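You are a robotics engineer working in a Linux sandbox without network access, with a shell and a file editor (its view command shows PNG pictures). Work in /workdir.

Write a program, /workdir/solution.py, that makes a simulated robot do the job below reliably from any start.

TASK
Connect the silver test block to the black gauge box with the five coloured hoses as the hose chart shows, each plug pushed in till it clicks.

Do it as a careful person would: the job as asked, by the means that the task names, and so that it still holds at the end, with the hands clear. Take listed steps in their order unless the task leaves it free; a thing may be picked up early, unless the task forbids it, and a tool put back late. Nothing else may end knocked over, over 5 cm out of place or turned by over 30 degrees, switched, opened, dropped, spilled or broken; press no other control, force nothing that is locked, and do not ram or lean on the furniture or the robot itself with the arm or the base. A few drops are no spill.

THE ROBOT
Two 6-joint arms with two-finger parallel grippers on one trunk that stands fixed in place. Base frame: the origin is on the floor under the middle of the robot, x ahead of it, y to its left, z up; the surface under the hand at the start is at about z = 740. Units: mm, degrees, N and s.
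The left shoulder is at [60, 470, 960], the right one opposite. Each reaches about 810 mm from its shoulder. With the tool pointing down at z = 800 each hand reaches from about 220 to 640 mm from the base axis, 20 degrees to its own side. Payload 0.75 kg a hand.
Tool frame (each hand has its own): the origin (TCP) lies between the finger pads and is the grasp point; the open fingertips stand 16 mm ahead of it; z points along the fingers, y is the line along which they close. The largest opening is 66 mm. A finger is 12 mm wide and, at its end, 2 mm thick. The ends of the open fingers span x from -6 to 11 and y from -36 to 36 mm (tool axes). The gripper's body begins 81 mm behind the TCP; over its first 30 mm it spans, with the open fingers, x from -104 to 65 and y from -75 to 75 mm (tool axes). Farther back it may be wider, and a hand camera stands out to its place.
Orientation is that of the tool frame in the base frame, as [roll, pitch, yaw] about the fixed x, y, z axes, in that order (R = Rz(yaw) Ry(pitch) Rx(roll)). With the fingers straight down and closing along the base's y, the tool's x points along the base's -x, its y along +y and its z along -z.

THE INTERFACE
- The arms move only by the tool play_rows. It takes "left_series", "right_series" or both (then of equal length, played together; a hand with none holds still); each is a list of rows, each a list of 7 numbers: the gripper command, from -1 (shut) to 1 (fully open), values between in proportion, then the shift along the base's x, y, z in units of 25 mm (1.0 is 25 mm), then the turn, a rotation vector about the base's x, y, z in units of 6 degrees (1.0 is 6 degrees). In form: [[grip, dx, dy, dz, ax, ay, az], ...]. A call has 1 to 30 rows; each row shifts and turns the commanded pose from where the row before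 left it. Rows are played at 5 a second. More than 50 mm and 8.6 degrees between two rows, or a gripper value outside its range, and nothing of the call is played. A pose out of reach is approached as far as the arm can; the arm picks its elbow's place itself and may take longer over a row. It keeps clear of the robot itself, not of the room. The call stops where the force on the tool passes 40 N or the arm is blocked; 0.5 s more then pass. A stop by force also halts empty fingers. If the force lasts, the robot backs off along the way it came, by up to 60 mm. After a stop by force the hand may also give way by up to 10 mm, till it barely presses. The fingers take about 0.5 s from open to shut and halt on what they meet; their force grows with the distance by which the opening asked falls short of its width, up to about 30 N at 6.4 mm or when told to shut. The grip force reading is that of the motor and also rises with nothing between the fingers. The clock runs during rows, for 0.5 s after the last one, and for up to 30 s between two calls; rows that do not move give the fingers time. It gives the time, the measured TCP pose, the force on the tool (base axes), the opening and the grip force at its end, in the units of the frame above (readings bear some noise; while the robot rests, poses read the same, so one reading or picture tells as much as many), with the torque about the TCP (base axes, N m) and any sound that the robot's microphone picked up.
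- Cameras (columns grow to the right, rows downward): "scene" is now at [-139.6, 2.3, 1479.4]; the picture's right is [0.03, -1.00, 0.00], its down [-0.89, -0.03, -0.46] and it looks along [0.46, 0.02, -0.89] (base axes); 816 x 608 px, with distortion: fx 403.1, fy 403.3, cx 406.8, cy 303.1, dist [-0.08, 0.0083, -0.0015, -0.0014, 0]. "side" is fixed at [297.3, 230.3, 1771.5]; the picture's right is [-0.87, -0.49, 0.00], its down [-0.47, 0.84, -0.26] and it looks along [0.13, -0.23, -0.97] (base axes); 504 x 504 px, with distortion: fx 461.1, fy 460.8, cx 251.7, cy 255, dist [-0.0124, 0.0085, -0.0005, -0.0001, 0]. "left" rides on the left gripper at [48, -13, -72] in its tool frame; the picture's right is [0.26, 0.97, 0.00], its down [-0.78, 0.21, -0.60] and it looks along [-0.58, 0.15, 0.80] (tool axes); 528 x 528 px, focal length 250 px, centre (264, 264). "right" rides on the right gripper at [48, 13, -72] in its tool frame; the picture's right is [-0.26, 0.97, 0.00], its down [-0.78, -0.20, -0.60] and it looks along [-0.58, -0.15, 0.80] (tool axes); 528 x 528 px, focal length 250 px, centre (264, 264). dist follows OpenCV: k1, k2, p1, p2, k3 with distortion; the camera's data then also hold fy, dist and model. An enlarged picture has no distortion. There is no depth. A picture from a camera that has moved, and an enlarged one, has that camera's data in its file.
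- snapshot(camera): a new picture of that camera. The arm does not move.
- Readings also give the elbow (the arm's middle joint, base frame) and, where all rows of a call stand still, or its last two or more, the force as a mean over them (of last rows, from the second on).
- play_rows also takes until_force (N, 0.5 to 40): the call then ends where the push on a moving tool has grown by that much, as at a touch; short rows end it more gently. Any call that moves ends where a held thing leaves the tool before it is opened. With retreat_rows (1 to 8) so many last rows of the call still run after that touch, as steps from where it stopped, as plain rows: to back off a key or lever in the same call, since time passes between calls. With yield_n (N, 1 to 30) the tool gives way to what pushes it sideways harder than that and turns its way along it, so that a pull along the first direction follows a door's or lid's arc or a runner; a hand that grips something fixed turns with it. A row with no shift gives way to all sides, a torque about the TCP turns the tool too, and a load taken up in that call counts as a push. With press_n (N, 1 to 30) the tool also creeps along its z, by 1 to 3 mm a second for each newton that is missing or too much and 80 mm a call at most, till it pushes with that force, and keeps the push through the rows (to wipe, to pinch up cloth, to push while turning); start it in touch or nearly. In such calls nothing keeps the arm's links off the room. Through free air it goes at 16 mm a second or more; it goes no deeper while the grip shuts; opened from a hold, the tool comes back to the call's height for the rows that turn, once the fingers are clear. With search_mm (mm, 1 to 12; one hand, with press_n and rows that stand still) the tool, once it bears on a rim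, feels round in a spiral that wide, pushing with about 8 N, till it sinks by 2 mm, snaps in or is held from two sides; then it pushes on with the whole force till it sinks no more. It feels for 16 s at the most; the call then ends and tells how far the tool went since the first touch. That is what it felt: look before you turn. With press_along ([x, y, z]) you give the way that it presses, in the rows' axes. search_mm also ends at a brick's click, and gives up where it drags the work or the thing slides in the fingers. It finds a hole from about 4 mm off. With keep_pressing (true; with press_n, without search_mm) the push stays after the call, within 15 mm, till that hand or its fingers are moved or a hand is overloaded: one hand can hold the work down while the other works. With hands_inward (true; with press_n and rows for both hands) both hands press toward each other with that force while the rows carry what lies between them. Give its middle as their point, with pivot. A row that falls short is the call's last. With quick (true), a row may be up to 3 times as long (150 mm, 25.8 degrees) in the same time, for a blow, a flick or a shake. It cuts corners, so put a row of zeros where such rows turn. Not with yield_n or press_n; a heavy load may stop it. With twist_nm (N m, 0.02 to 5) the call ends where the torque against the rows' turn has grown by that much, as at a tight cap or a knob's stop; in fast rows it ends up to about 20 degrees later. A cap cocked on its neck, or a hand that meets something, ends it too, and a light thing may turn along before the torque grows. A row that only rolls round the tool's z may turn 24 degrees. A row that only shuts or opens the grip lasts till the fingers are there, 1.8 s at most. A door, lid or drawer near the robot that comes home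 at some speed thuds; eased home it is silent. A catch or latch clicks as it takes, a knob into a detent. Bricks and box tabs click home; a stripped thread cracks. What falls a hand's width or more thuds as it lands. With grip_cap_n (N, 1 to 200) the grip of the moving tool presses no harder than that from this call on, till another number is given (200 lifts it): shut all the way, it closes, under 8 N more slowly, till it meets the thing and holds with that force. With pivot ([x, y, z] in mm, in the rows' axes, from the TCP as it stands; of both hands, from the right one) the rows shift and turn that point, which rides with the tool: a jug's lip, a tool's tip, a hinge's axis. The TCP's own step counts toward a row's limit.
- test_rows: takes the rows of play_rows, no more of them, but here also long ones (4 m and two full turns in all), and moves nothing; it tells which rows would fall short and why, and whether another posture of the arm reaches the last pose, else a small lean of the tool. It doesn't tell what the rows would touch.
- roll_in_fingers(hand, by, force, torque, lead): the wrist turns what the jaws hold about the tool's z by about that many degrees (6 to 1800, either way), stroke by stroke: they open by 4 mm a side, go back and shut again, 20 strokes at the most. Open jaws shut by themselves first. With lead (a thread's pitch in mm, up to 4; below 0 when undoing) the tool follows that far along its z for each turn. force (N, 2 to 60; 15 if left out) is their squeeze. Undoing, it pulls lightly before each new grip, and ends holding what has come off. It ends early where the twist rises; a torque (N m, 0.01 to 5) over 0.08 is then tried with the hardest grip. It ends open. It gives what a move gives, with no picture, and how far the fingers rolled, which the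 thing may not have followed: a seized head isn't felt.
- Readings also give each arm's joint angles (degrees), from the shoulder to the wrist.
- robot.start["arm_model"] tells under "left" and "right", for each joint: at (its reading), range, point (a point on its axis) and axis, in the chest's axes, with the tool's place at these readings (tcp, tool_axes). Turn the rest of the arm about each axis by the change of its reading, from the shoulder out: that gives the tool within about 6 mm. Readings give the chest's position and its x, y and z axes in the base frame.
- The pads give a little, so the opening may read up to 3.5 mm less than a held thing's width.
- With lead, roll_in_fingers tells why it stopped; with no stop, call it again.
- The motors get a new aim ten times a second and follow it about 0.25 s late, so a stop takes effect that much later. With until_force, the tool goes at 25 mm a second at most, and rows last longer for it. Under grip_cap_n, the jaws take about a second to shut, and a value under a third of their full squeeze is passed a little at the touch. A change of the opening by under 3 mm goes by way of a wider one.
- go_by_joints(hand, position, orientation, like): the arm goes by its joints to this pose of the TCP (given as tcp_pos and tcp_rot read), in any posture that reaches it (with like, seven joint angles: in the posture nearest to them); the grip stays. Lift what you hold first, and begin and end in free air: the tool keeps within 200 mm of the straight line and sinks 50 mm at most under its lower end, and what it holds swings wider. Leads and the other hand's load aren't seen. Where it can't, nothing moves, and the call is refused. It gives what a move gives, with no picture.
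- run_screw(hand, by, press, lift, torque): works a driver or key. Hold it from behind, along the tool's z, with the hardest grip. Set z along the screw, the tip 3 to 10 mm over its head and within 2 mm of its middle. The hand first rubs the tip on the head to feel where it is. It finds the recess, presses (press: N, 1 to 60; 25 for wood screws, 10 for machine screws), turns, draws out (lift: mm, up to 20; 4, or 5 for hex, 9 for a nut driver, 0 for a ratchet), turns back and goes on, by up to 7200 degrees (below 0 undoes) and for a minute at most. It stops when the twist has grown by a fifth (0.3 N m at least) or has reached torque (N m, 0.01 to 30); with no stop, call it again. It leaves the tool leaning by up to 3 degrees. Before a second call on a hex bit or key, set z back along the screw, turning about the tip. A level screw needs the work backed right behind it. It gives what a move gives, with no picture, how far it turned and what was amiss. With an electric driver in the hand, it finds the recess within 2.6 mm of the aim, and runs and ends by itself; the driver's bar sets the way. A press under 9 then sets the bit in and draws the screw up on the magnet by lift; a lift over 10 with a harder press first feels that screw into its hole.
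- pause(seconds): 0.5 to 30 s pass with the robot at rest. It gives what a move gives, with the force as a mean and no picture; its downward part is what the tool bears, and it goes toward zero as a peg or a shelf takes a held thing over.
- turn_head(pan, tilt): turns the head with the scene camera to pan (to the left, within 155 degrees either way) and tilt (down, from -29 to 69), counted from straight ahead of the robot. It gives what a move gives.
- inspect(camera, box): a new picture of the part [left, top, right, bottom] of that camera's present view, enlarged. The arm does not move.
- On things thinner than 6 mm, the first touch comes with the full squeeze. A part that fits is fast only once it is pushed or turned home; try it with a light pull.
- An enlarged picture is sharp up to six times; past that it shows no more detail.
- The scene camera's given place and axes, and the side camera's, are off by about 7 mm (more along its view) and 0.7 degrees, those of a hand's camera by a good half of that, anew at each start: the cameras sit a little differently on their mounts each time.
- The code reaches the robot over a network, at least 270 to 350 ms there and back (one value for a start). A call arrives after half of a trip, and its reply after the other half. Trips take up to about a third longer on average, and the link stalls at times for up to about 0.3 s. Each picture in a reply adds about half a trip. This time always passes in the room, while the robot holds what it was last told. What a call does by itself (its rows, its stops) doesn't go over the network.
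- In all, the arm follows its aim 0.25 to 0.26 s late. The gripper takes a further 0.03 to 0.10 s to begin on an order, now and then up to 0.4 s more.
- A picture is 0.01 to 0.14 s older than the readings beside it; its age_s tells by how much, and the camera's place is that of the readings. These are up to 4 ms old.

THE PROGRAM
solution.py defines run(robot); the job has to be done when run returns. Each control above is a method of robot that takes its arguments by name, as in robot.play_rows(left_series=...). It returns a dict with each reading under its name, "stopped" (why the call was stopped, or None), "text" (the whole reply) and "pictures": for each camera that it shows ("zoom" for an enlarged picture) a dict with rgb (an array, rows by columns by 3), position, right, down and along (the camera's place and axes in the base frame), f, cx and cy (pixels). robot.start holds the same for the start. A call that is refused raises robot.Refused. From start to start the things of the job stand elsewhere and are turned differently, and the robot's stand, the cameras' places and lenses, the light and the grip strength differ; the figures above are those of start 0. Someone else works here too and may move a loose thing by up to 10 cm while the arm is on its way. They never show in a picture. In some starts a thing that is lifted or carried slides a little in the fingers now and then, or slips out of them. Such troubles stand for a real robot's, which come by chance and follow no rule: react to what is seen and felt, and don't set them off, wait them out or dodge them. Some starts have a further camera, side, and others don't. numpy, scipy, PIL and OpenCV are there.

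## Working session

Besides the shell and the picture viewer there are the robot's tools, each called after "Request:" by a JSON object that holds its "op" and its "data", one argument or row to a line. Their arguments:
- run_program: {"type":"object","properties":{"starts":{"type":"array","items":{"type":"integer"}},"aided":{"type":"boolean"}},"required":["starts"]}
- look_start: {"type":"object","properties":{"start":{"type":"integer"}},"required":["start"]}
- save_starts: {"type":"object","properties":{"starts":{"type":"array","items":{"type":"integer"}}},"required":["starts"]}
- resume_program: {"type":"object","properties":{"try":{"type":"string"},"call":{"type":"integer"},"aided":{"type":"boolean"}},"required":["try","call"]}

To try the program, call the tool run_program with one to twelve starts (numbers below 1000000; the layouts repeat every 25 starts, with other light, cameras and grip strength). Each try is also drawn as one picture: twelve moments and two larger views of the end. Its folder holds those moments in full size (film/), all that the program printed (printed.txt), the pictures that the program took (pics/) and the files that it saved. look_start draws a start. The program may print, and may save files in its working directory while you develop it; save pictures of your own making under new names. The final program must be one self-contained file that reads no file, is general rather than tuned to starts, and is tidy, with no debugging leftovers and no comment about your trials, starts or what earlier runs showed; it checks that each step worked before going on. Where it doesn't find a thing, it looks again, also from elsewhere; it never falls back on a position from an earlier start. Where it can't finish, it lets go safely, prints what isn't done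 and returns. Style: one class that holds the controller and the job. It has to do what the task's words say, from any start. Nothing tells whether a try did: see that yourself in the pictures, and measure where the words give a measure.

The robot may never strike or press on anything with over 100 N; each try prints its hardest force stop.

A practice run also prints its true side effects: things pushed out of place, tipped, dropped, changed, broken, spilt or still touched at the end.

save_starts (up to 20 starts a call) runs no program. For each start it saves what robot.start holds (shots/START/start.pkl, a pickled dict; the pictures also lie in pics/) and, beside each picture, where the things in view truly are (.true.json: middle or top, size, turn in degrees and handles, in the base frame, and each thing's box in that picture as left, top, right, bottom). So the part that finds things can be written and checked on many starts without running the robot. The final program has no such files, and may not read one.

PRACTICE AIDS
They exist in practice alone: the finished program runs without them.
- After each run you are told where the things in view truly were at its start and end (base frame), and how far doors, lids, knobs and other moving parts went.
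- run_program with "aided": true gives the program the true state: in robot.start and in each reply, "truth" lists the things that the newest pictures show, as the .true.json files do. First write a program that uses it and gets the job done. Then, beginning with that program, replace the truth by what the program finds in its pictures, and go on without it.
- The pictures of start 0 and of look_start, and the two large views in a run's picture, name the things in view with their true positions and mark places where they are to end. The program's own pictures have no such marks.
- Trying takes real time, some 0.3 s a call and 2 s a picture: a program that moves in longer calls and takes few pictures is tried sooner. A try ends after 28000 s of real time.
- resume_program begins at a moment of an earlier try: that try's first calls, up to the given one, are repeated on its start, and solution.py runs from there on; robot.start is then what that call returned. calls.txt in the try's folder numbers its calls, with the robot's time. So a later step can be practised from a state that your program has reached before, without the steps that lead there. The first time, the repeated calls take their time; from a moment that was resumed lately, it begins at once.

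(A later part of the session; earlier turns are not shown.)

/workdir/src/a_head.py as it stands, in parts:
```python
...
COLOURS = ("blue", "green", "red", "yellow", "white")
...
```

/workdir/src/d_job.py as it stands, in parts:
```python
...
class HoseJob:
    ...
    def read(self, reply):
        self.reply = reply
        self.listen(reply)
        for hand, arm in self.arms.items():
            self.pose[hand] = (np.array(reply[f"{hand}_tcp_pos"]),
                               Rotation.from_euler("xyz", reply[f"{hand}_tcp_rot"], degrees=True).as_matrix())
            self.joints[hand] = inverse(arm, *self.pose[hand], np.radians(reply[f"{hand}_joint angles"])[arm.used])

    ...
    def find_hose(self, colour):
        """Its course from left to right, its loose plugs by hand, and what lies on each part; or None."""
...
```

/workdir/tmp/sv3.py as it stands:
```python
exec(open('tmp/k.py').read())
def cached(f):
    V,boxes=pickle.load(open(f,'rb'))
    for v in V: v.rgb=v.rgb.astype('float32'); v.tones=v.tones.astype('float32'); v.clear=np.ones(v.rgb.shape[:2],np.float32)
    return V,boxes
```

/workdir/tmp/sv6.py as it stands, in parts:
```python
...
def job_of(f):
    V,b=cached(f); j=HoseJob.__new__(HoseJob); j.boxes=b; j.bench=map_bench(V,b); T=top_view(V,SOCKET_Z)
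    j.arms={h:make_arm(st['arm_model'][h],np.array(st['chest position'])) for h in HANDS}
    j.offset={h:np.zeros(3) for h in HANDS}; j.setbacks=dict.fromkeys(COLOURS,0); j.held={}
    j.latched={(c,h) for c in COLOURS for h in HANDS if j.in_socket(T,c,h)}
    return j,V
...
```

View /workdir/tmp/a.png

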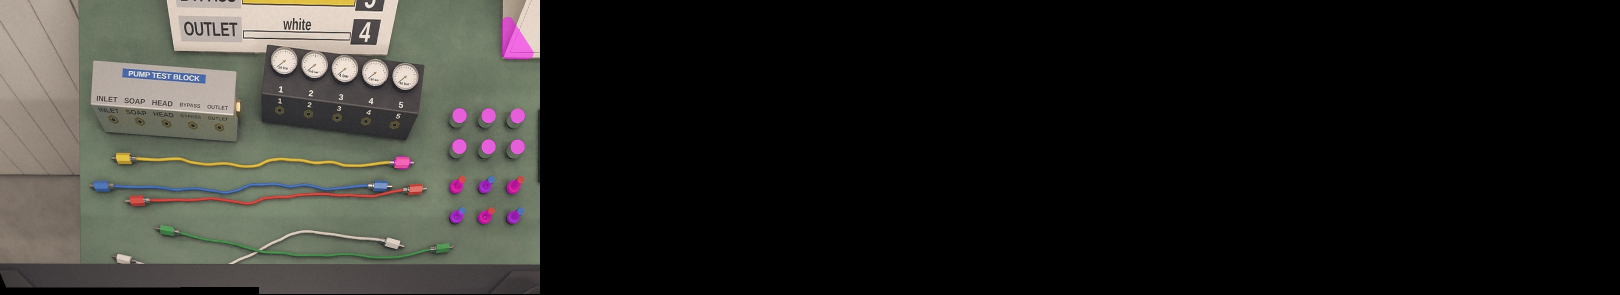

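```bash
cd /workdir && cat > tmp/th3.py <<'E'
exec(open('tmp/sv6.py').read().split("if __name__=='__main__':\n  for")[0])
for f in sorted(glob.glob('tmp/sc/*_00[01][0-9].pkl'))[int(sys.argv[1])::2]:
    j,V=job_of(f); real=[p for c in COLOURS for p in j.find_hose(c).plugs.values()]
    rest=[(round(p.score,2),round(p.hose,2),c[0]) for c in COLOURS for p in j.bench.plugs[c] if not any(p is q for q in real)]
    print(f[11:-9],min((round(p.score,2),round(p.hose,2)) for p in real),sorted(rest)[::-1][:2])
E
(python3 tmp/th3.py 0 & python3 tmp/th3.py 1; wait) | sed 's/np.float..//g'
```

```text
start10 ((1.02), (1.0)) [((0.93), (0.23), 'w'), ((0.92), (0.0), 'b')]
start1 ((1.34), (1.0)) [((0.89), (0.15), 'b'), ((0.86), (0.11), 'r')]
start3 ((1.15), (1.0)) [((0.97), (0.0), 'r'), ((0.97), (0.0), 'b')]
start5 ((1.3), (1.0)) [((0.87), (0.11), 'r'), ((0.85), (0.0), 'b')]
start7 ((1.31), (1.0)) [((0.88), (0.12), 'r'), ((0.87), (0.09), 'b')]
start9 ((1.36), (1.0)) [((0.95), (0.0), 'b'), ((0.89), (0.17), 'r')]
start13 ((1.29), (1.0)) [((0.88), (0.13), 'r'), ((0.88), (0.0), 'b')]
start15 ((1.34), (0.99)) [((0.9), (0.41), 'w'), ((0.89), (0.17), 'b')]
start17 ((1.32), (1.0)) [((0.95), (0.0), 'b'), ((0.92), (0.0), 'r')]
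start20 ((1.34), (1.0)) [((0.97), (0.0), 'b'), ((0.9), (0.08), 'r')]
start22 ((1.33), (1.0)) [((0.9), (0.0), 'b'), ((0.88), (0.15), 'r')]
start24 ((1.33), (1.0)) [((0.97), (0.0), 'r'), ((0.97), (0.0), 'r')]
start4 ((1.29), (1.0)) [((0.95), (0.0), 'b'), ((0.86), (1.0), 'g')]
start0 ((1.3), (1.0)) [((0.89), (0.15), 'r'), ((0.86), (0.14), 'b')]
start11 ((1.25), (1.0)) [((0.96), (0.0), 'b'), ((0.88), (0.0), 'r')]
start2 ((1.15), (1.0)) [((0.98), (0.0), 'b'), ((0.89), (0.0), 'r')]
start4 ((1.28), (1.0)) [((0.95), (0.0), 'b'), ((0.87), (0.15), 'r')]
start6 ((1.31), (1.0)) [((0.96), (0.0), 'b'), ((0.92), (0.0), 'r')]
start8 ((1.33), (1.0)) [((1.09), (0.33), 'y'), ((0.98), (0.0), 'b')]
start12 ((1.2), (1.0)) [((0.96), (0.0), 'b'), ((0.95), (0.13), 'w')]
start14 ((1.22), (1.0)) [((0.87), (0.09), 'r'), ((0.84), (0.09), 'b')]
start16 ((1.3), (1.0)) [((0.94), (0.0), 'b'), ((0.89), (0.0), 'r')]
start18 ((1.21), (0.93)) [((0.92), (0.29), 'b'), ((0.83), (1.0), 'r')]
start21 ((1.29), (1.0)) [((0.89), (1.0), 'y'), ((0.85), (0.0), 'r')]
start23 ((1.28), (1.0)) [((1.09), (0.5), 'w'), ((1.08), (0.45), 'w')]
start19 ((1.3), (1.0)) [((0.96), (0.0), 'b'), ((0.92), (0.0), 'r')]
start8 ((1.32), (1.0)) [((1.08), (0.33), 'y'), ((0.99), (0.0), 'b')]
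```

```bash
cd /workdir && ls && cat build.sh && wc -l src/*.py && cat src/a_head.py
```

```text
__pycache__
build.sh
pics
runs
shots
solution.py
src
start0
tmp
#!/bin/bash
# usage: build.sh [final | "python overrides"]
cd /workdir
if [ "$1" = final ]; then cat src/a_head.py src/b_geo.py src/c_vis.py src/d_job.py | grep -v '#dbg' > solution.py
else cat src/a_head.py src/b_geo.py src/c_vis.py src/d_job.py src/dev.py > solution.py; echo -e "$1" >> solution.py; fi
python3 -m py_compile solution.py && wc -l solution.py
   55 src/a_head.py
  113 src/b_geo.py
  454 src/c_vis.py
  978 src/d_job.py
   46 src/dev.py
 1646 total
"""Connects the test block to the gauge box with the five hoses of the hose chart.

Each hose is taken by both plugs: the left hand serves the block, the right hand the gauge
box. The scene camera finds boxes and hoses; the hand cameras measure plug and socket.
Lengths are in mm, forces in N, and angles in degrees except for those of the joints.
"""
from collections import Counter
from itertools import permutations
from types import SimpleNamespace

import cv2
import numpy as np
from scipy import ndimage, sparse
from scipy.sparse.csgraph import dijkstra
from scipy.spatial.distance import cdist
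from scipy.spatial.transform import Rotation

HANDS = ("left", "right")
SIDE = {"left": 1, "right": -1}
OTHER = {"left": "right", "right": "left"}
BOX_NAME = {"left": "test block", "right": "gauge box"}
COLOURS = ("blue", "green", "red", "yellow", "white")
CHART = {"blue": (0, 0), "green": (1, 2), "red": (2, 1), "yellow": (3, 4), "white": (4, 3)}

BENCH = 740.0
LYING_Z = BENCH + 8.5                       # axis of a plug that lies on the bench
HOSE_Z = BENCH + 3.3
SOCKET_Z = BENCH + 36.0
CARRY_Z = BENCH + 85.0
SOCKET_PITCH = {"left": 50.0, "right": 55.0}
BOX_SIZE = {"left": (80.0, 276.0), "right": (90.0, 290.0)}
DIAL = np.array([57.0, 0.0, 37.0])          # top of a gauge's dial, from its socket
HEXAGON, PIN_TIP = 12.77, 24.4              # from the middle of the plug's hexagon to its ends
SEAT = 7.4                                  # depth of the pin at the catch
HOSE_LENGTH = 500.0
PAD_X, FINGER_TIP = 2.5, 16.0               # middle and end of the fingers, tool axes
FULL_OPENING, GRASP_OPENING, NARROW_OPENING, WEDGE_OPENING = 66.0, 28.0, 22.0, 19.0
GRASP_BACK = 1.5                            # pads behind the middle of the hexagon
PITCH = 22.0                                # lean of the tool that keeps the fingers off the box
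HOSE_PITCH = 10.0
LAY_YAWS = (80, 50, 20)                     # outward from straight ahead, of a plug that is put down
GRASP_DEPTH = 5.0                           # fingertips below the axis of a held plug
IN_HAND = np.array([PAD_X - GRASP_BACK, 0, FINGER_TIP - GRASP_DEPTH])
ROUNDS = 30

PLAY = np.radians([0.15, 1.15, 0.43, 0.17, 0.26, 0.17])     # half the friction band of each joint
STIFFNESS = np.array([100.0, 95.0, 190.0, 40.0, 90.0, 60.0])  # N m per radian
WRIST, ARM = 200.0, 606.0                   # from the TCP to the wrist, and on to the shoulder
LONGEST_SPAN = 580.0                        # of the wrist from the shoulder, with the elbow still bent

MAP_CORNER = np.array([160.0, -540.0])      # top view of the bench, one cell a mm
MAP_SIZE = (590, 1080)
UP = np.array([0.0, 0.0, 1.0])
```

```bash
cd /workdir && sed -n 1,480p src/d_job.py
```

```text
# ---------------------------------------------------------------- the job

class HoseJob:
    """Moves the arms, looks, and connects one hose after the other."""

    def __init__(self, robot):
        self.robot = robot
        start = robot.start
        chest = np.array(start["chest position"])
        self.arms = {hand: make_arm(start["arm_model"][hand], chest) for hand in HANDS}
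        self.pose, self.joints, self.clicks = {}, {}, 0
        self.read(start)
        self.aim = dict(self.joints)            # where the motors are pulling each joint
        self.opening = dict.fromkeys(HANDS, FULL_OPENING)
        self.mat, self.camera = {}, {}
        for hand in HANDS:
            pos, axes = self.pose[hand]
            camera = self.camera[hand] = make_view(start["pictures"][hand], 0)
            camera.pos, camera.axes = axes.T @ (camera.pos - pos), axes.T @ camera.axes
            camera.listed_pos = camera.pos
        self.skew = {hand: np.eye(3) for hand in HANDS}         # true tool axes within the read ones
        self.offset = {hand: np.zeros(3) for hand in HANDS}     # a hand's places less the survey's
        self.boxes, self.held, self.latched = {}, {}, set()
        self.setbacks = Counter()
        self.misses, self.fumbles = Counter(), Counter()        # failed grasps of each plug, and of its hose

    # ------------------------------------------------------------ moving

    def read(self, reply):
        self.reply = reply
        self.listen(reply)
        for hand, arm in self.arms.items():
            self.pose[hand] = (np.array(reply[f"{hand}_tcp_pos"]),
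                               Rotation.from_euler("xyz", reply[f"{hand}_tcp_rot"], degrees=True).as_matrix())
            self.joints[hand] = inverse(arm, *self.pose[hand], np.radians(reply[f"{hand}_joint angles"])[arm.used])

    def listen(self, reply):
        self.clicks += any(word in str(reply.get("heard")) for word in ("snap", "click"))

    def row(self, hand, before, after):
        return [float(v) for v in (2 * self.opening[hand] / FULL_OPENING - 1, *(after[0] - before[0]) / 25,
                                   *np.degrees(turn_between(before[1], after[1])) / 6)]

    def play(self, paths, rest=1):
        """Leads each hand's aim through its poses; False if the arms were stopped or fell short."""
        paths = {hand: path + path[-1:] * rest for hand, path in paths.items()}
        rows = {hand: [self.row(hand, *pair) for pair in zip(path, path[1:])] for hand, path in paths.items()}
        for first in range(0, max(map(len, rows.values())), 30):
            self.read(self.robot.play_rows(**{f"{hand}_series": rows[hand][first:first + 30] for hand in rows}))
            if self.reply["stopped"]:
                note("STOPPED", self.reply["stopped"])  #dbg
                self.aim.update({hand: self.joints[hand] for hand in paths})
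            if "out of reach" in self.reply["text"]: note("SHORT", [k + str(v) for k, v in self.reply.items() if "out of reach" in k])  #dbg
            if self.reply["stopped"] or "out of reach" in self.reply["text"]:
                return False
        return True

    def aimed(self, hand, aim=None):
        return forward(self.arms[hand], self.aim[hand] if aim is None else aim)[:2]

    def settle_aim(self, hand, aim, ways):
        """After a free move, a joint that has turned trails its aim by its friction band."""
        joints = self.joints[hand]
        self.aim[hand] = joints + np.where(ways != 0, PLAY * ways, np.clip(aim - joints, -PLAY, PLAY))

    def line(self, hand, joints, goal, count):
        """Joint angles along a straight move that starts and ends gently."""
        arm = self.arms[hand]
        pos, axes, _ = forward(arm, joints)
        short = turn_between(axes, goal[1])
        for swing in (short, short - 2 * np.pi * unit(short)):
            path = [joints]
            for part in np.linspace(0, 1, count + 1)[1:]:
                part = (part + part * part * (3 - 2 * part)) / 2
                place = pos + part * (goal[0] - pos)
                path.append(inverse(arm, place, leaned(arm, place, turn(part * swing) @ axes), path[-1]))
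            if abs(path[-1][5]) < arm.range[5, 1] + np.radians(15):
                break
        return list(np.clip(path[1:], *(arm.range + np.radians([1.5, -1.5])).T))

    def move(self, *stages, step=30.0):
        """Moves the hands through free air; each stage gives a pose for every hand that moves."""
        tracks = {hand: [self.joints[hand]] for hand in stages[0]}
        for stage in stages:
            count = 1
            for hand, (pos, axes) in stage.items():
                now = self.aimed(hand, tracks[hand][-1])
                swing = np.degrees(np.linalg.norm(turn_between(now[1], axes)))
                count = max(count, np.linalg.norm(pos - now[0]) / step, swing / (5.5 if swing < 110 else 3.0))
            for hand, goal in stage.items():
                tracks[hand] += self.line(hand, tracks[hand][-1], goal, int(np.ceil(count)))
        aims, ways = {}, {}
        for hand, track in tracks.items():
            lead = np.clip(self.aim[hand] - track[0], -PLAY, PLAY)
            aims[hand], ways[hand] = [self.aim[hand]], np.zeros(6)
            for i, (before, after) in enumerate(zip(track, track[1:])):
                turning = abs(after - before) * len(track) > np.radians(0.15)
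                ways[hand] = np.where(turning, np.sign(after - before), ways[hand])
                wanted = np.where(ways[hand] != 0, PLAY * ways[hand], lead)
                if i == 0:
                    lead = wanted
                    aims[hand].append(before + lead)
                lead = lead + np.clip(wanted - lead, -0.5 * PLAY, 0.5 * PLAY) if i < len(track) - 2 else wanted
                aims[hand].append(after + lead)
        arrived = self.play(self.thinned({hand: [self.aimed(hand, aim) for aim in aims[hand]] for hand in aims}))
        if self.reply["stopped"]:
            return False
        for hand in aims:
            self.settle_aim(hand, aims[hand][-1], ways[hand])
            note("  move", hand, stages[-1][hand][0], "err", self.pose[hand][0] - stages[-1][hand][0], np.degrees(turn_between(stages[-1][hand][1], self.pose[hand][1])))  #dbg
        return arrived or (len(stages) > 1 and self.move(*stages[1:], step=step))

    @staticmethod
    def thinned(paths):
        """The same paths, with more poses where a step is too long for one row."""
        result = {hand: path[:1] for hand, path in paths.items()}
        for i in range(1, len(next(iter(paths.values())))):
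            steps = {hand: (path[i][0] - path[i - 1][0], turn_between(path[i - 1][1], path[i][1]))
                     for hand, path in paths.items()}
            count = int(max(max(np.linalg.norm(shift) / 48, np.degrees(np.linalg.norm(swing)) / 8.3)
                            for shift, swing in steps.values())) + 1
            for hand, (shift, swing) in steps.items():
                pos, axes = paths[hand][i - 1]
                result[hand] += [(pos + shift * k / count, turn(swing * k / count) @ axes) for k in range(1, count + 1)]
        return result

    def joint_step(self, hand, shift):
        """The joints' part in a short shift; rather than raise the shoulder, the tool tilts."""
        jacobian = forward(self.arms[hand], self.joints[hand])[2] * np.c_[[1, 1, 1, 40, 40, 40]]
        change = np.linalg.lstsq(jacobian, np.r_[shift, 0, 0, 0], rcond=1e-3)[0]
        if change[1] < 0:
            change = np.linalg.lstsq(jacobian * [1, 0, 1, 1, 1, 1], np.r_[shift, 0, 0, 0], rcond=1e-3)[0]
        return change

    def step_aim(self, hand, change):
        """The aims that turn the joints by change against their friction, and the ways they turn."""
        joints = self.joints[hand]
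        ways = np.sign(change) * (abs(change) > np.radians(0.03))
        return np.where(ways != 0, joints + change + PLAY * ways, self.aim[hand]), ways

    def glide(self, hand, goal):
        """A short, exact shift through free air."""
        shift = goal - self.pose[hand][0]
        aim, ways = self.step_aim(hand, self.joint_step(hand, shift))
        if self.pull_joints({hand: aim}, int(np.linalg.norm(shift) / 3) + 1):
            self.settle_aim(hand, aim, ways)
        note("  glide", hand, shift @ self.boxes[hand].axes, "err", (self.pose[hand][0] - goal) @ self.boxes[hand].axes, ways.astype(int))  #dbg

    def pull_joints(self, aims, rows=1):
        """Sets the motors' aims outright, as is needed to push with a known force."""
        paths = {hand: [self.aimed(hand, step) for step in np.linspace(self.aim[hand], aim, rows + 1)]
                 for hand, aim in aims.items()}
        arrived = self.play(self.thinned(paths))
        if arrived:
            self.aim.update(aims)
        return arrived

    def relax(self, hands):
        self.pull_joints({hand: self.joints[hand] for hand in hands})

    def touch(self, hand, way, most):
        """Moves the fingertips by short steps till they meet something; False if they do not."""
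        for _ in range(int(most / 2.5)):
            start = self.pose[hand][0]
            self.glide(hand, start + 2.5 * way)
            if (self.pose[hand][0] - start) @ way < 1.2:
                return True
        return False

    def load(self, hand, force):
        """How far each motor's aim has to lead its joint for the tool to push with this force."""
        return forward(self.arms[hand], self.joints[hand])[2][:3].T @ force / 1000 / STIFFNESS

    def swing(self, hand, arc, angle):
        """Leads the hand to this angle on an arc, or till its wrist is nearly straight; False if far short."""
        arm, tangent = self.arms[hand], np.cross(arc.axis, arc.radius)
        mm, ahead = np.degrees(1 / np.linalg.norm(tangent)), None
        for _ in range(20):
            now = self.pose[hand][0] - arc.pivot
            done = np.degrees(np.arctan2(now @ tangent, now @ arc.radius))
            arc.force += 0 if ahead is None else 0.3 * (ahead - done) / mm
            note("swing", hand, done, arc.force, now - turn(arc.axis * np.radians(done)) @ arc.radius, self.reply[hand + "_ft_force"], self.reply[hand + "_finger_gap"])  #dbg
            straight = done > 0.65 * angle > 0 and self.joints[hand][4] < np.radians(18)
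            if straight or (angle - done if angle else done) < 3 * mm or abs(arc.force) > 22:
                break
            ahead = done + np.clip(angle - done, -6 * mm, 8 * mm)
            # The tool tips no farther than the thing has, or it would lever the loaded finger off it.
            rot, tipping = (turn(arc.axis * np.radians(part)) for part in (ahead, min(done, ahead)))
            goal = arc.pivot + rot @ arc.radius
            joints = inverse(arm, goal, leaned(arm, goal, tipping @ arc.upright), self.joints[hand])
            lead = self.load(hand, arc.force * rot @ unit(tangent) - 3 * UP) + PLAY * np.sign(joints - self.joints[hand])
            if not self.pull_joints({hand: joints + lead}, 2) and self.reply["stopped"]:
                break
        return done > 0.65 * angle and self.reply[f"{hand}_finger_gap"] > 3

    def grip(self, hands, opening):
        self.opening.update(dict.fromkeys(hands, opening))
        self.play({hand: [self.pose[hand]] for hand in hands}, rest=4)

    def in_reach(self, hand, pos, axes):
        """Whether the hand can go there, also with its aim leading it by some mm."""
        reply = self.robot.test_rows(**{f"{hand}_series": [self.row(hand, self.pose[hand], (pos - [3, 0, 8], axes))]})
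        return "every row is in reach" in reply["text"]

    def park(self, hands=HANDS):
        """Takes the hands up and out of the scene camera's view."""
        self.move({hand: (np.r_[self.pose[hand][0][:2], max(self.pose[hand][0][2], BENCH + 150)], self.pose[hand][1])
                   for hand in hands},
                  {hand: (np.array([300, 470 * SIDE[hand], 980]), tool_axes(45 * SIDE[hand])) for hand in hands},
                  step=38)

    # ------------------------------------------------------------ looking

    def picture(self, camera, box=None):
        reply = self.robot.inspect(camera=camera, box=box) if box else self.robot.snapshot(camera=camera)
        self.listen(reply)
        return reply["pictures"]["zoom" if box else camera]

    def look(self, hand, points=None):
        """A view of the hand's camera in tool axes, enlarged to these points."""
        camera = self.camera[hand]
        view = make_view(self.picture(hand, None if points is None else frame_round(camera, points, True)),
                         self.mat[hand])
        axes = view.axes @ camera.axes.T
        self.pose[hand] = (view.pos - axes @ camera.listed_pos, axes)
        self.joints[hand] = inverse(self.arms[hand], *self.pose[hand], self.joints[hand])
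        view.pos, view.axes = camera.pos, camera.axes
        return view

    def hide_fingers(self, view, hand):
        for side in (1, -1):
            hide(view, finger_points(self.reply[f"{hand}_finger_gap"], side))
        return view

    def calibrate(self):
        """Finds from the open fingers where each hand camera truly sits."""
        for spot in ([350, 190, 900], [320, 120, 870], [380, 60, 930]):
            hands = [hand for hand in HANDS if hand not in self.mat]
            if not hands:
                return
            self.move({hand: (np.multiply(spot, [1, SIDE[hand], 1]) + [0, 60 * SIDE[hand], 0],
                              tool_axes(-45 * SIDE[hand], 25)) for hand in hands}, step=38)
            for hand in hands:
                picture, camera = self.picture(hand), self.camera[hand]
                mat = mat_colour(picture)
                view = make_view(picture, mat)
                view.pos, view.axes = camera.listed_pos, camera.axes
                light = np.log(cv2.GaussianBlur(view.rgb.mean(2), (0, 0), 1) + 5)
                on_fingers = project(view, finger_outline(view.pos)[0] * [1, 1.2, 1] - [0, 0, 12])
                dark = np.median(sample(light, on_fingers[None]))
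                found = fit(view, finger_outline, ramp(light, dark + 0.55, dark + 0.25), np.zeros(3), np.eye(3),
                            [6, 6, 6, 0.3, 0.3, 0.3], reach=9)
                note("mount", hand, found.pos, found.quality, mat); shot(view, found)  #dbg
                if found.quality > 0.4:
                    camera.pos, self.mat[hand] = camera.listed_pos - found.pos, mat
                camera.mat = mat
        self.mat = {**{hand: self.camera[hand].mat for hand in HANDS}, **self.mat}

    def survey(self):
        """Finds the boxes and maps the bench with the scene camera; False if a box is not found."""
        for pan, tilt in ((0, 52), (8, 47), (-8, 57)):
            if "scene" not in self.camera:
                self.read(self.robot.turn_head(pan=pan, tilt=tilt))
                self.camera["scene"] = make_view(self.picture("scene"), 0)
            pictures = [self.picture("scene", frame_round(self.camera["scene"],
                                                          lattice([190, 700], ys, [BENCH, BENCH + 70])))
                        for ys in ([480, -20], [20, -500])]
            self.mat.setdefault("scene", mat_colour(pictures[1]))
            views = [make_view(picture, self.mat["scene"]) for picture in pictures]
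            boxes = {hand: find_box(views, hand) for hand in HANDS}
            if all(boxes.values()):
                self.boxes, self.views, self.bench = boxes, views, map_bench(views, boxes)
                tones = top_view(views, SOCKET_Z)
                self.latched = {end for end in self.latched if self.in_socket(tones, *end)}
                return True
            del self.camera["scene"]
        return False

    def look_behind_stand(self):
        """Maps the bench anew, with the hand cameras for the near part that the robot's stand hides."""
        self.opening = dict.fromkeys(HANDS, FULL_OPENING)
        self.move({hand: (np.array([295, 200 * SIDE[hand], BENCH + 190]), tool_axes(0, -5)) for hand in HANDS})
        views = list(self.views)
        for hand in HANDS:
            view = self.hide_fingers(self.look(hand), hand)
            pos, axes = self.pose[hand][0] - self.offset[hand], self.true_axes(hand)
            view.pos, view.axes = pos + axes @ view.pos, axes @ view.axes
            hide(view, lattice([310, 900], [-800, 800], [LYING_Z]))
            hide(view, lattice([150, 400], [0, -300 * SIDE[hand]], [LYING_Z]))
            views.append(view)
        self.bench = map_bench(views, self.boxes)
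        peeked(views)  #dbg

    def sight_sockets(self):
        """Relates each hand's readings to the survey, by the row of sockets that it serves."""
        hands = list(HANDS)
        for back, height in ((40, 95), (10, 110), (70, 100)):
            if hands:
                self.move({hand: (box.pos + box.axes @ [-back, 0, height], tool_axes(yaw_of(box.axes[:, 0]), PITCH))
                           for hand, box in self.boxes.items() if hand in hands})
            for hand in list(hands):
                view, box = self.hide_fingers(self.look(hand), hand), self.boxes[hand]
                pos, axes = self.pose[hand]
                row = find_row(view, SOCKET_PITCH[hand], (box.pos - pos) @ axes, axes.T @ box.axes)
                if row:
                    self.skew[hand] = turn_onto(row[1], box.axes[:, 1] @ axes)
                    self.offset[hand] = pos + self.true_axes(hand) @ row[0] - box.pos
                    note("offset", hand, self.offset[hand])  #dbg
                    hands.remove(hand)

    def socket(self, hand, colour):
        """The socket that the chart gives to this hose, as surveyed."""
        box = self.boxes[hand]
        return box.pos + box.axes[:, 1] * SOCKET_PITCH[hand] * (2 - CHART[colour][HANDS.index(hand)])

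    def in_socket(self, tones, colour, hand):
        body = lattice(range(-22, -5, 3), range(-6, 7, 2), [0]) @ self.boxes[hand].axes.T + self.socket(hand, colour)
        seen = likeness(tones[cell_of(body)], colour).mean()
        if seen < 0.6: note("GONE", colour, hand, seen)  #dbg
        return seen > 0.42

    def open_ends(self, colour):
        return [hand for hand in HANDS if (colour, hand) not in self.latched]

    def under_box(self, colour, course):
        """If the course ends under the gauge box: how far behind its face the hose passes each end of it."""
        box, half, depths = self.boxes["right"], BOX_SIZE["right"][1] / 2, {}
        for hand in HANDS:
            beside = lattice(range(-60, 90), SIDE[hand] * (half + np.arange(5, 31, 5)), [0])
            seen = self.bench.maps[colour][cell_of(box.pos + beside @ box.axes.T)] > 0.5
            if seen.sum() > 8:
                depths[hand] = np.median(beside[seen, 0])
        tips = (course[[0, -1]] - box.pos[:2]) @ box.axes[:2, :2]
        at_box = np.any((tips[:, 0] > -25) & (abs(tips[:, 1]) < half + 25))
        return depths if at_box and max(depths.values(), default=-60) > -12 else {}

    def find_hose(self, colour):
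        """Its course from left to right, its loose plugs by hand, and what lies on each part; or None."""
        maps, ends = self.bench.maps, self.open_ends(colour)
        course = trace_hose(thin_parts(maps[colour]), self.bench.hidden)
        if len(course) < 25:
            return None
        tips = course[[0, -1]]
        leftness = tips[:, 1] if len(ends) == 2 else (SIDE[ends[0]] * distance(tips, self.socket(OTHER[ends[0]], colour)))
        course = course if leftness[0] > leftness[1] else course[::-1]
        best = {}
        for plug in self.bench.plugs[colour]:
            away = distance(course[[0, -1]], plug.pos)
            hand, rank = HANDS[away.argmin()], plug.score - 0.25 * (away.min() > 45)
            if hand in ends and rank > best.get(hand, (0.9,))[0]:
                best[hand] = rank, plug
        plugs = {hand: plug for hand, (_, plug) in best.items()}

        def lying_on(places, least):
            cells = cell_of(places)
            return {other for other in COLOURS if other != colour
                    and np.sum((maps[other][cells] > 0.5) & (maps[colour][cells] < 0.4)) >= least}

        for plug in plugs.values():
            plug.near = lying_on(lattice(range(-10, 9, 2), range(-14, 15, 2)) @ heading(plug.yaw)[:2, :2].T
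                                 + plug.pos[:2], 6)
        hose = SimpleNamespace(course=course, plugs=plugs, under=lying_on(course[20:-20], 2), pinned={})
        if len(ends) == 2 and length_of(course) < HOSE_LENGTH - 40 and self.setbacks[colour] < 2:
            hose.pinned = self.under_box(colour, course)
        note("hose", colour, round(length_of(course)), hose.under, hose.pinned or "", [(h, p.pos[:2], p.yaw, round(p.score, 2), p.near) for h, p in plugs.items()])  #dbg
        return hose

    def find_hoses(self):
        """The hoses that are not connected yet; for those with a plug missing, it looks again from above."""
        hoses = {colour: self.find_hose(colour) for colour in COLOURS if self.open_ends(colour)}
        unclear = [colour for colour, hose in hoses.items() if not hose or len(hose.plugs) < len(self.open_ends(colour))]
        if unclear:
            self.look_behind_stand()
            hoses.update({colour: self.find_hose(colour) or hoses[colour] for colour in unclear})
        return {colour: hose for colour, hose in hoses.items() if hose}

    # ------------------------------------------------------------ picking up

    def posture(self, hand, colour):
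        """Pitch and roll of the tool at a socket: as upright as reach allows, with the wrist well bent."""
        inward = self.boxes[hand].axes[:, 0]
        plug = self.socket(hand, colour) + self.offset[hand] - 15 * inward

        def cost(lean):
            fingers = tool_axes(yaw_of(inward), *lean)[:, 2]
            reach = plug - (WRIST + 10) * fingers - self.arms[hand].points[1]
            span = np.linalg.norm(reach)
            forearm = turn(unit(np.cross(UP, reach)) * np.arccos(min(span / ARM, 1))) @ unit(reach)
            bend = np.degrees(np.arccos(forearm @ fingers))
            return (((lean[0] - PITCH) / 6) ** 2 + (lean[1] / 18) ** 2 + (max(0, span - 530) / 12) ** 2
                    + (max(0, 30 - bend) / 3) ** 2)

        return min(lattice(np.arange(PITCH, 33, 2), range(-42, 43, 2)), key=cost)

    def collides(self, points, latched):
        """Whether any of these surveyed places is in a box, in one of these plugs or in some other thing."""
        height = points[:, 2] - BENCH
        margin = 2 + 0.1 * height
        for hand, box in self.boxes.items():
            depth, width, _ = ((points - box.pos) @ box.axes).T
            if np.any((depth > -margin) & (depth < BOX_SIZE[hand][0] + margin)
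                      & (abs(width) < BOX_SIZE[hand][1] / 2 + margin) & (height < 70)):
                return True
        return np.any(self.bench.things[cell_of(points)] & (height < 35)) or any(
            np.all(abs((points - self.socket(hand, colour)) @ self.boxes[hand].axes) < [42, 11, 12], 1).any()
            for colour, hand in latched)

    def grasps(self, hand, place, direction, pitch, latched):
        """Shift, axes and opening of the clear grasps of a surveyed plug or hose, the most upright first."""
        pitch = pitch + np.clip(np.degrees(np.arcsin(direction[2])), -10, 10)
        for twist, lean in lattice([0, -10, 10], [0, 8, 14, 20, 26, 32, -8, -14, -19, -24, -30]):
            axes = tool_axes(yaw_of(direction) + twist, pitch, lean * np.sign(direction[1]))
            if wrist_span(self.arms[hand], place + self.offset[hand] - axes @ IN_HAND, axes) > LONGEST_SPAN - 5:
                continue
            for opening in (GRASP_OPENING, NARROW_OPENING)[int(abs(lean) > 15):]:
                points = place + (hand_points(opening) - IN_HAND) @ axes.T
                lift = UP * max(0, BENCH - points[:, 2].min())
                if not self.collides(points + lift, latched):
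                    yield lift - axes @ IN_HAND, axes, opening
                    break

    def grasp_pose(self, hand, place, seen, direction, pitch):
        """The first clear grasp in reach of what the survey has at place and the hand has seen; or None."""
        for shift, axes, opening in self.grasps(hand, place, direction, pitch, self.latched):
            if self.in_reach(hand, seen + shift, axes):
                note("  grasp", hand, axes[:, 2], opening)  #dbg
                return SimpleNamespace(pos=seen + shift, axes=axes, opening=opening)
        return None

    def hover(self, places):
        """Takes hands, with their fingers apart, above surveyed places given with a yaw and a pitch."""
        self.opening.update(dict.fromkeys(places, GRASP_OPENING))
        above = {hand: (np.maximum(pos + self.offset[hand] - 15 * heading(yaw)[:, 0], [260, -np.inf, LYING_Z + 75]),
                        tool_axes(yaw, pitch)) for hand, (pos, yaw, pitch) in places.items()}
        return self.move({hand: (pos + 60 * UP, axes) for hand, (pos, axes) in above.items()}, above)

    def look_down(self, hand, place, reach):
        """A view of the bench round a place, and the corner and colours of its top view."""
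        pos, axes = self.pose[hand]
        view = self.look(hand, (place + lattice([-reach, reach], [-reach, reach], [0]) - pos) @ axes)
        pos, axes = self.pose[hand]
        corner = np.round(place[:2]) - 120
        return view, corner, top_view([self.hide_fingers(view, hand)], place[2], corner, (240, 240), axes, pos)

    def spot_plug(self, hand, colour, plug):
        """Measures a surveyed plug from the hand above it, and where the fingers can get down beside it."""
        guess, way = plug.pos + self.offset[hand], heading(plug.yaw)[:, 0]
        view, corner, tones = self.look_down(hand, guess, 55)
        blobs = [blob for blob in find_plugs(likeness(tones, colour), corner) if distance(blob.pos, guess) < 55]
        note("spot", hand, [(p.pos[:2] - guess[:2], p.yaw, round(p.score, 2), round(p.hose, 2)) for p in blobs])  #dbg
        for blob in blobs[:2]:
            yaws = [blob.yaw, blob.yaw + 180] + [plug.yaw] * int(abs(heading(blob.yaw)[:, 0] @ way) < 0.98)
            plug.seen = max((self.measure_plug(hand, colour, view, np.r_[blob.pos[:2], guess[2]], yaw) for yaw in yaws),
                            key=lambda found: found.quality + 0.03 * found.axes[:, 0] @ way)
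            if plug.seen.quality > 0.45:
                others = np.max([likeness(tones, other) for other in COLOURS if other != colour], 0)
                rot = heading(yaw_of(plug.seen.axes[:, 0]))[:2, :2].T
                beside = lattice(range(-12, 9, 2), np.r_[-19:-7, 8:20])
                crowding = {ahead: (read_map(others, (beside + [ahead, 0]) @ rot + blob.pos[:2] - corner) > 0.5)
                            @ (20 - abs(beside[:, 1])) + ahead for ahead in (0, 12, 24)}
                plug.crowded = crowding[0] > 40
                plug.entry = min((ahead for ahead in crowding if not ahead or plug.crowded
                                  and self.plug_grasp(hand, plug, ahead)), key=crowding.get)
                if plug.crowded: note("CROWDED", hand, plug.entry, crowding)  #dbg
                return True
        return False

    def measure_plug(self, hand, colour, view, guess, yaw):
        """Fits a lying plug whose place is known to within some mm."""
        pos, axes = self.pose[hand]
        found = seek_plug(view, colour, (guess - pos) @ axes, axes.T @ heading(yaw), 8, range(-10, 11, 5), [-6, 0, 6])
        note("lying", hand, pos + axes @ found.pos, pos + axes @ found.pos - guess, "yaw", yaw_of(axes @ found.axes[:, 0]), "rel", found.pos, self.pitch_in_hand(found), "q", found.quality); shot(view, found)  #dbg
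        return SimpleNamespace(pos=pos + axes @ found.pos, axes=axes @ found.axes, quality=found.quality)

    def plug_grasp(self, hand, plug, ahead=0.0):
        way = plug.seen.axes[:, 0]
        return self.grasp_pose(hand, plug.pos + ahead * way, plug.seen.pos + ahead * way, way, plug.pitch)

    def look_again(self, hand, colour, plug):
        """Measures a lying plug anew, and returns how far it is from where it was seen last."""
```

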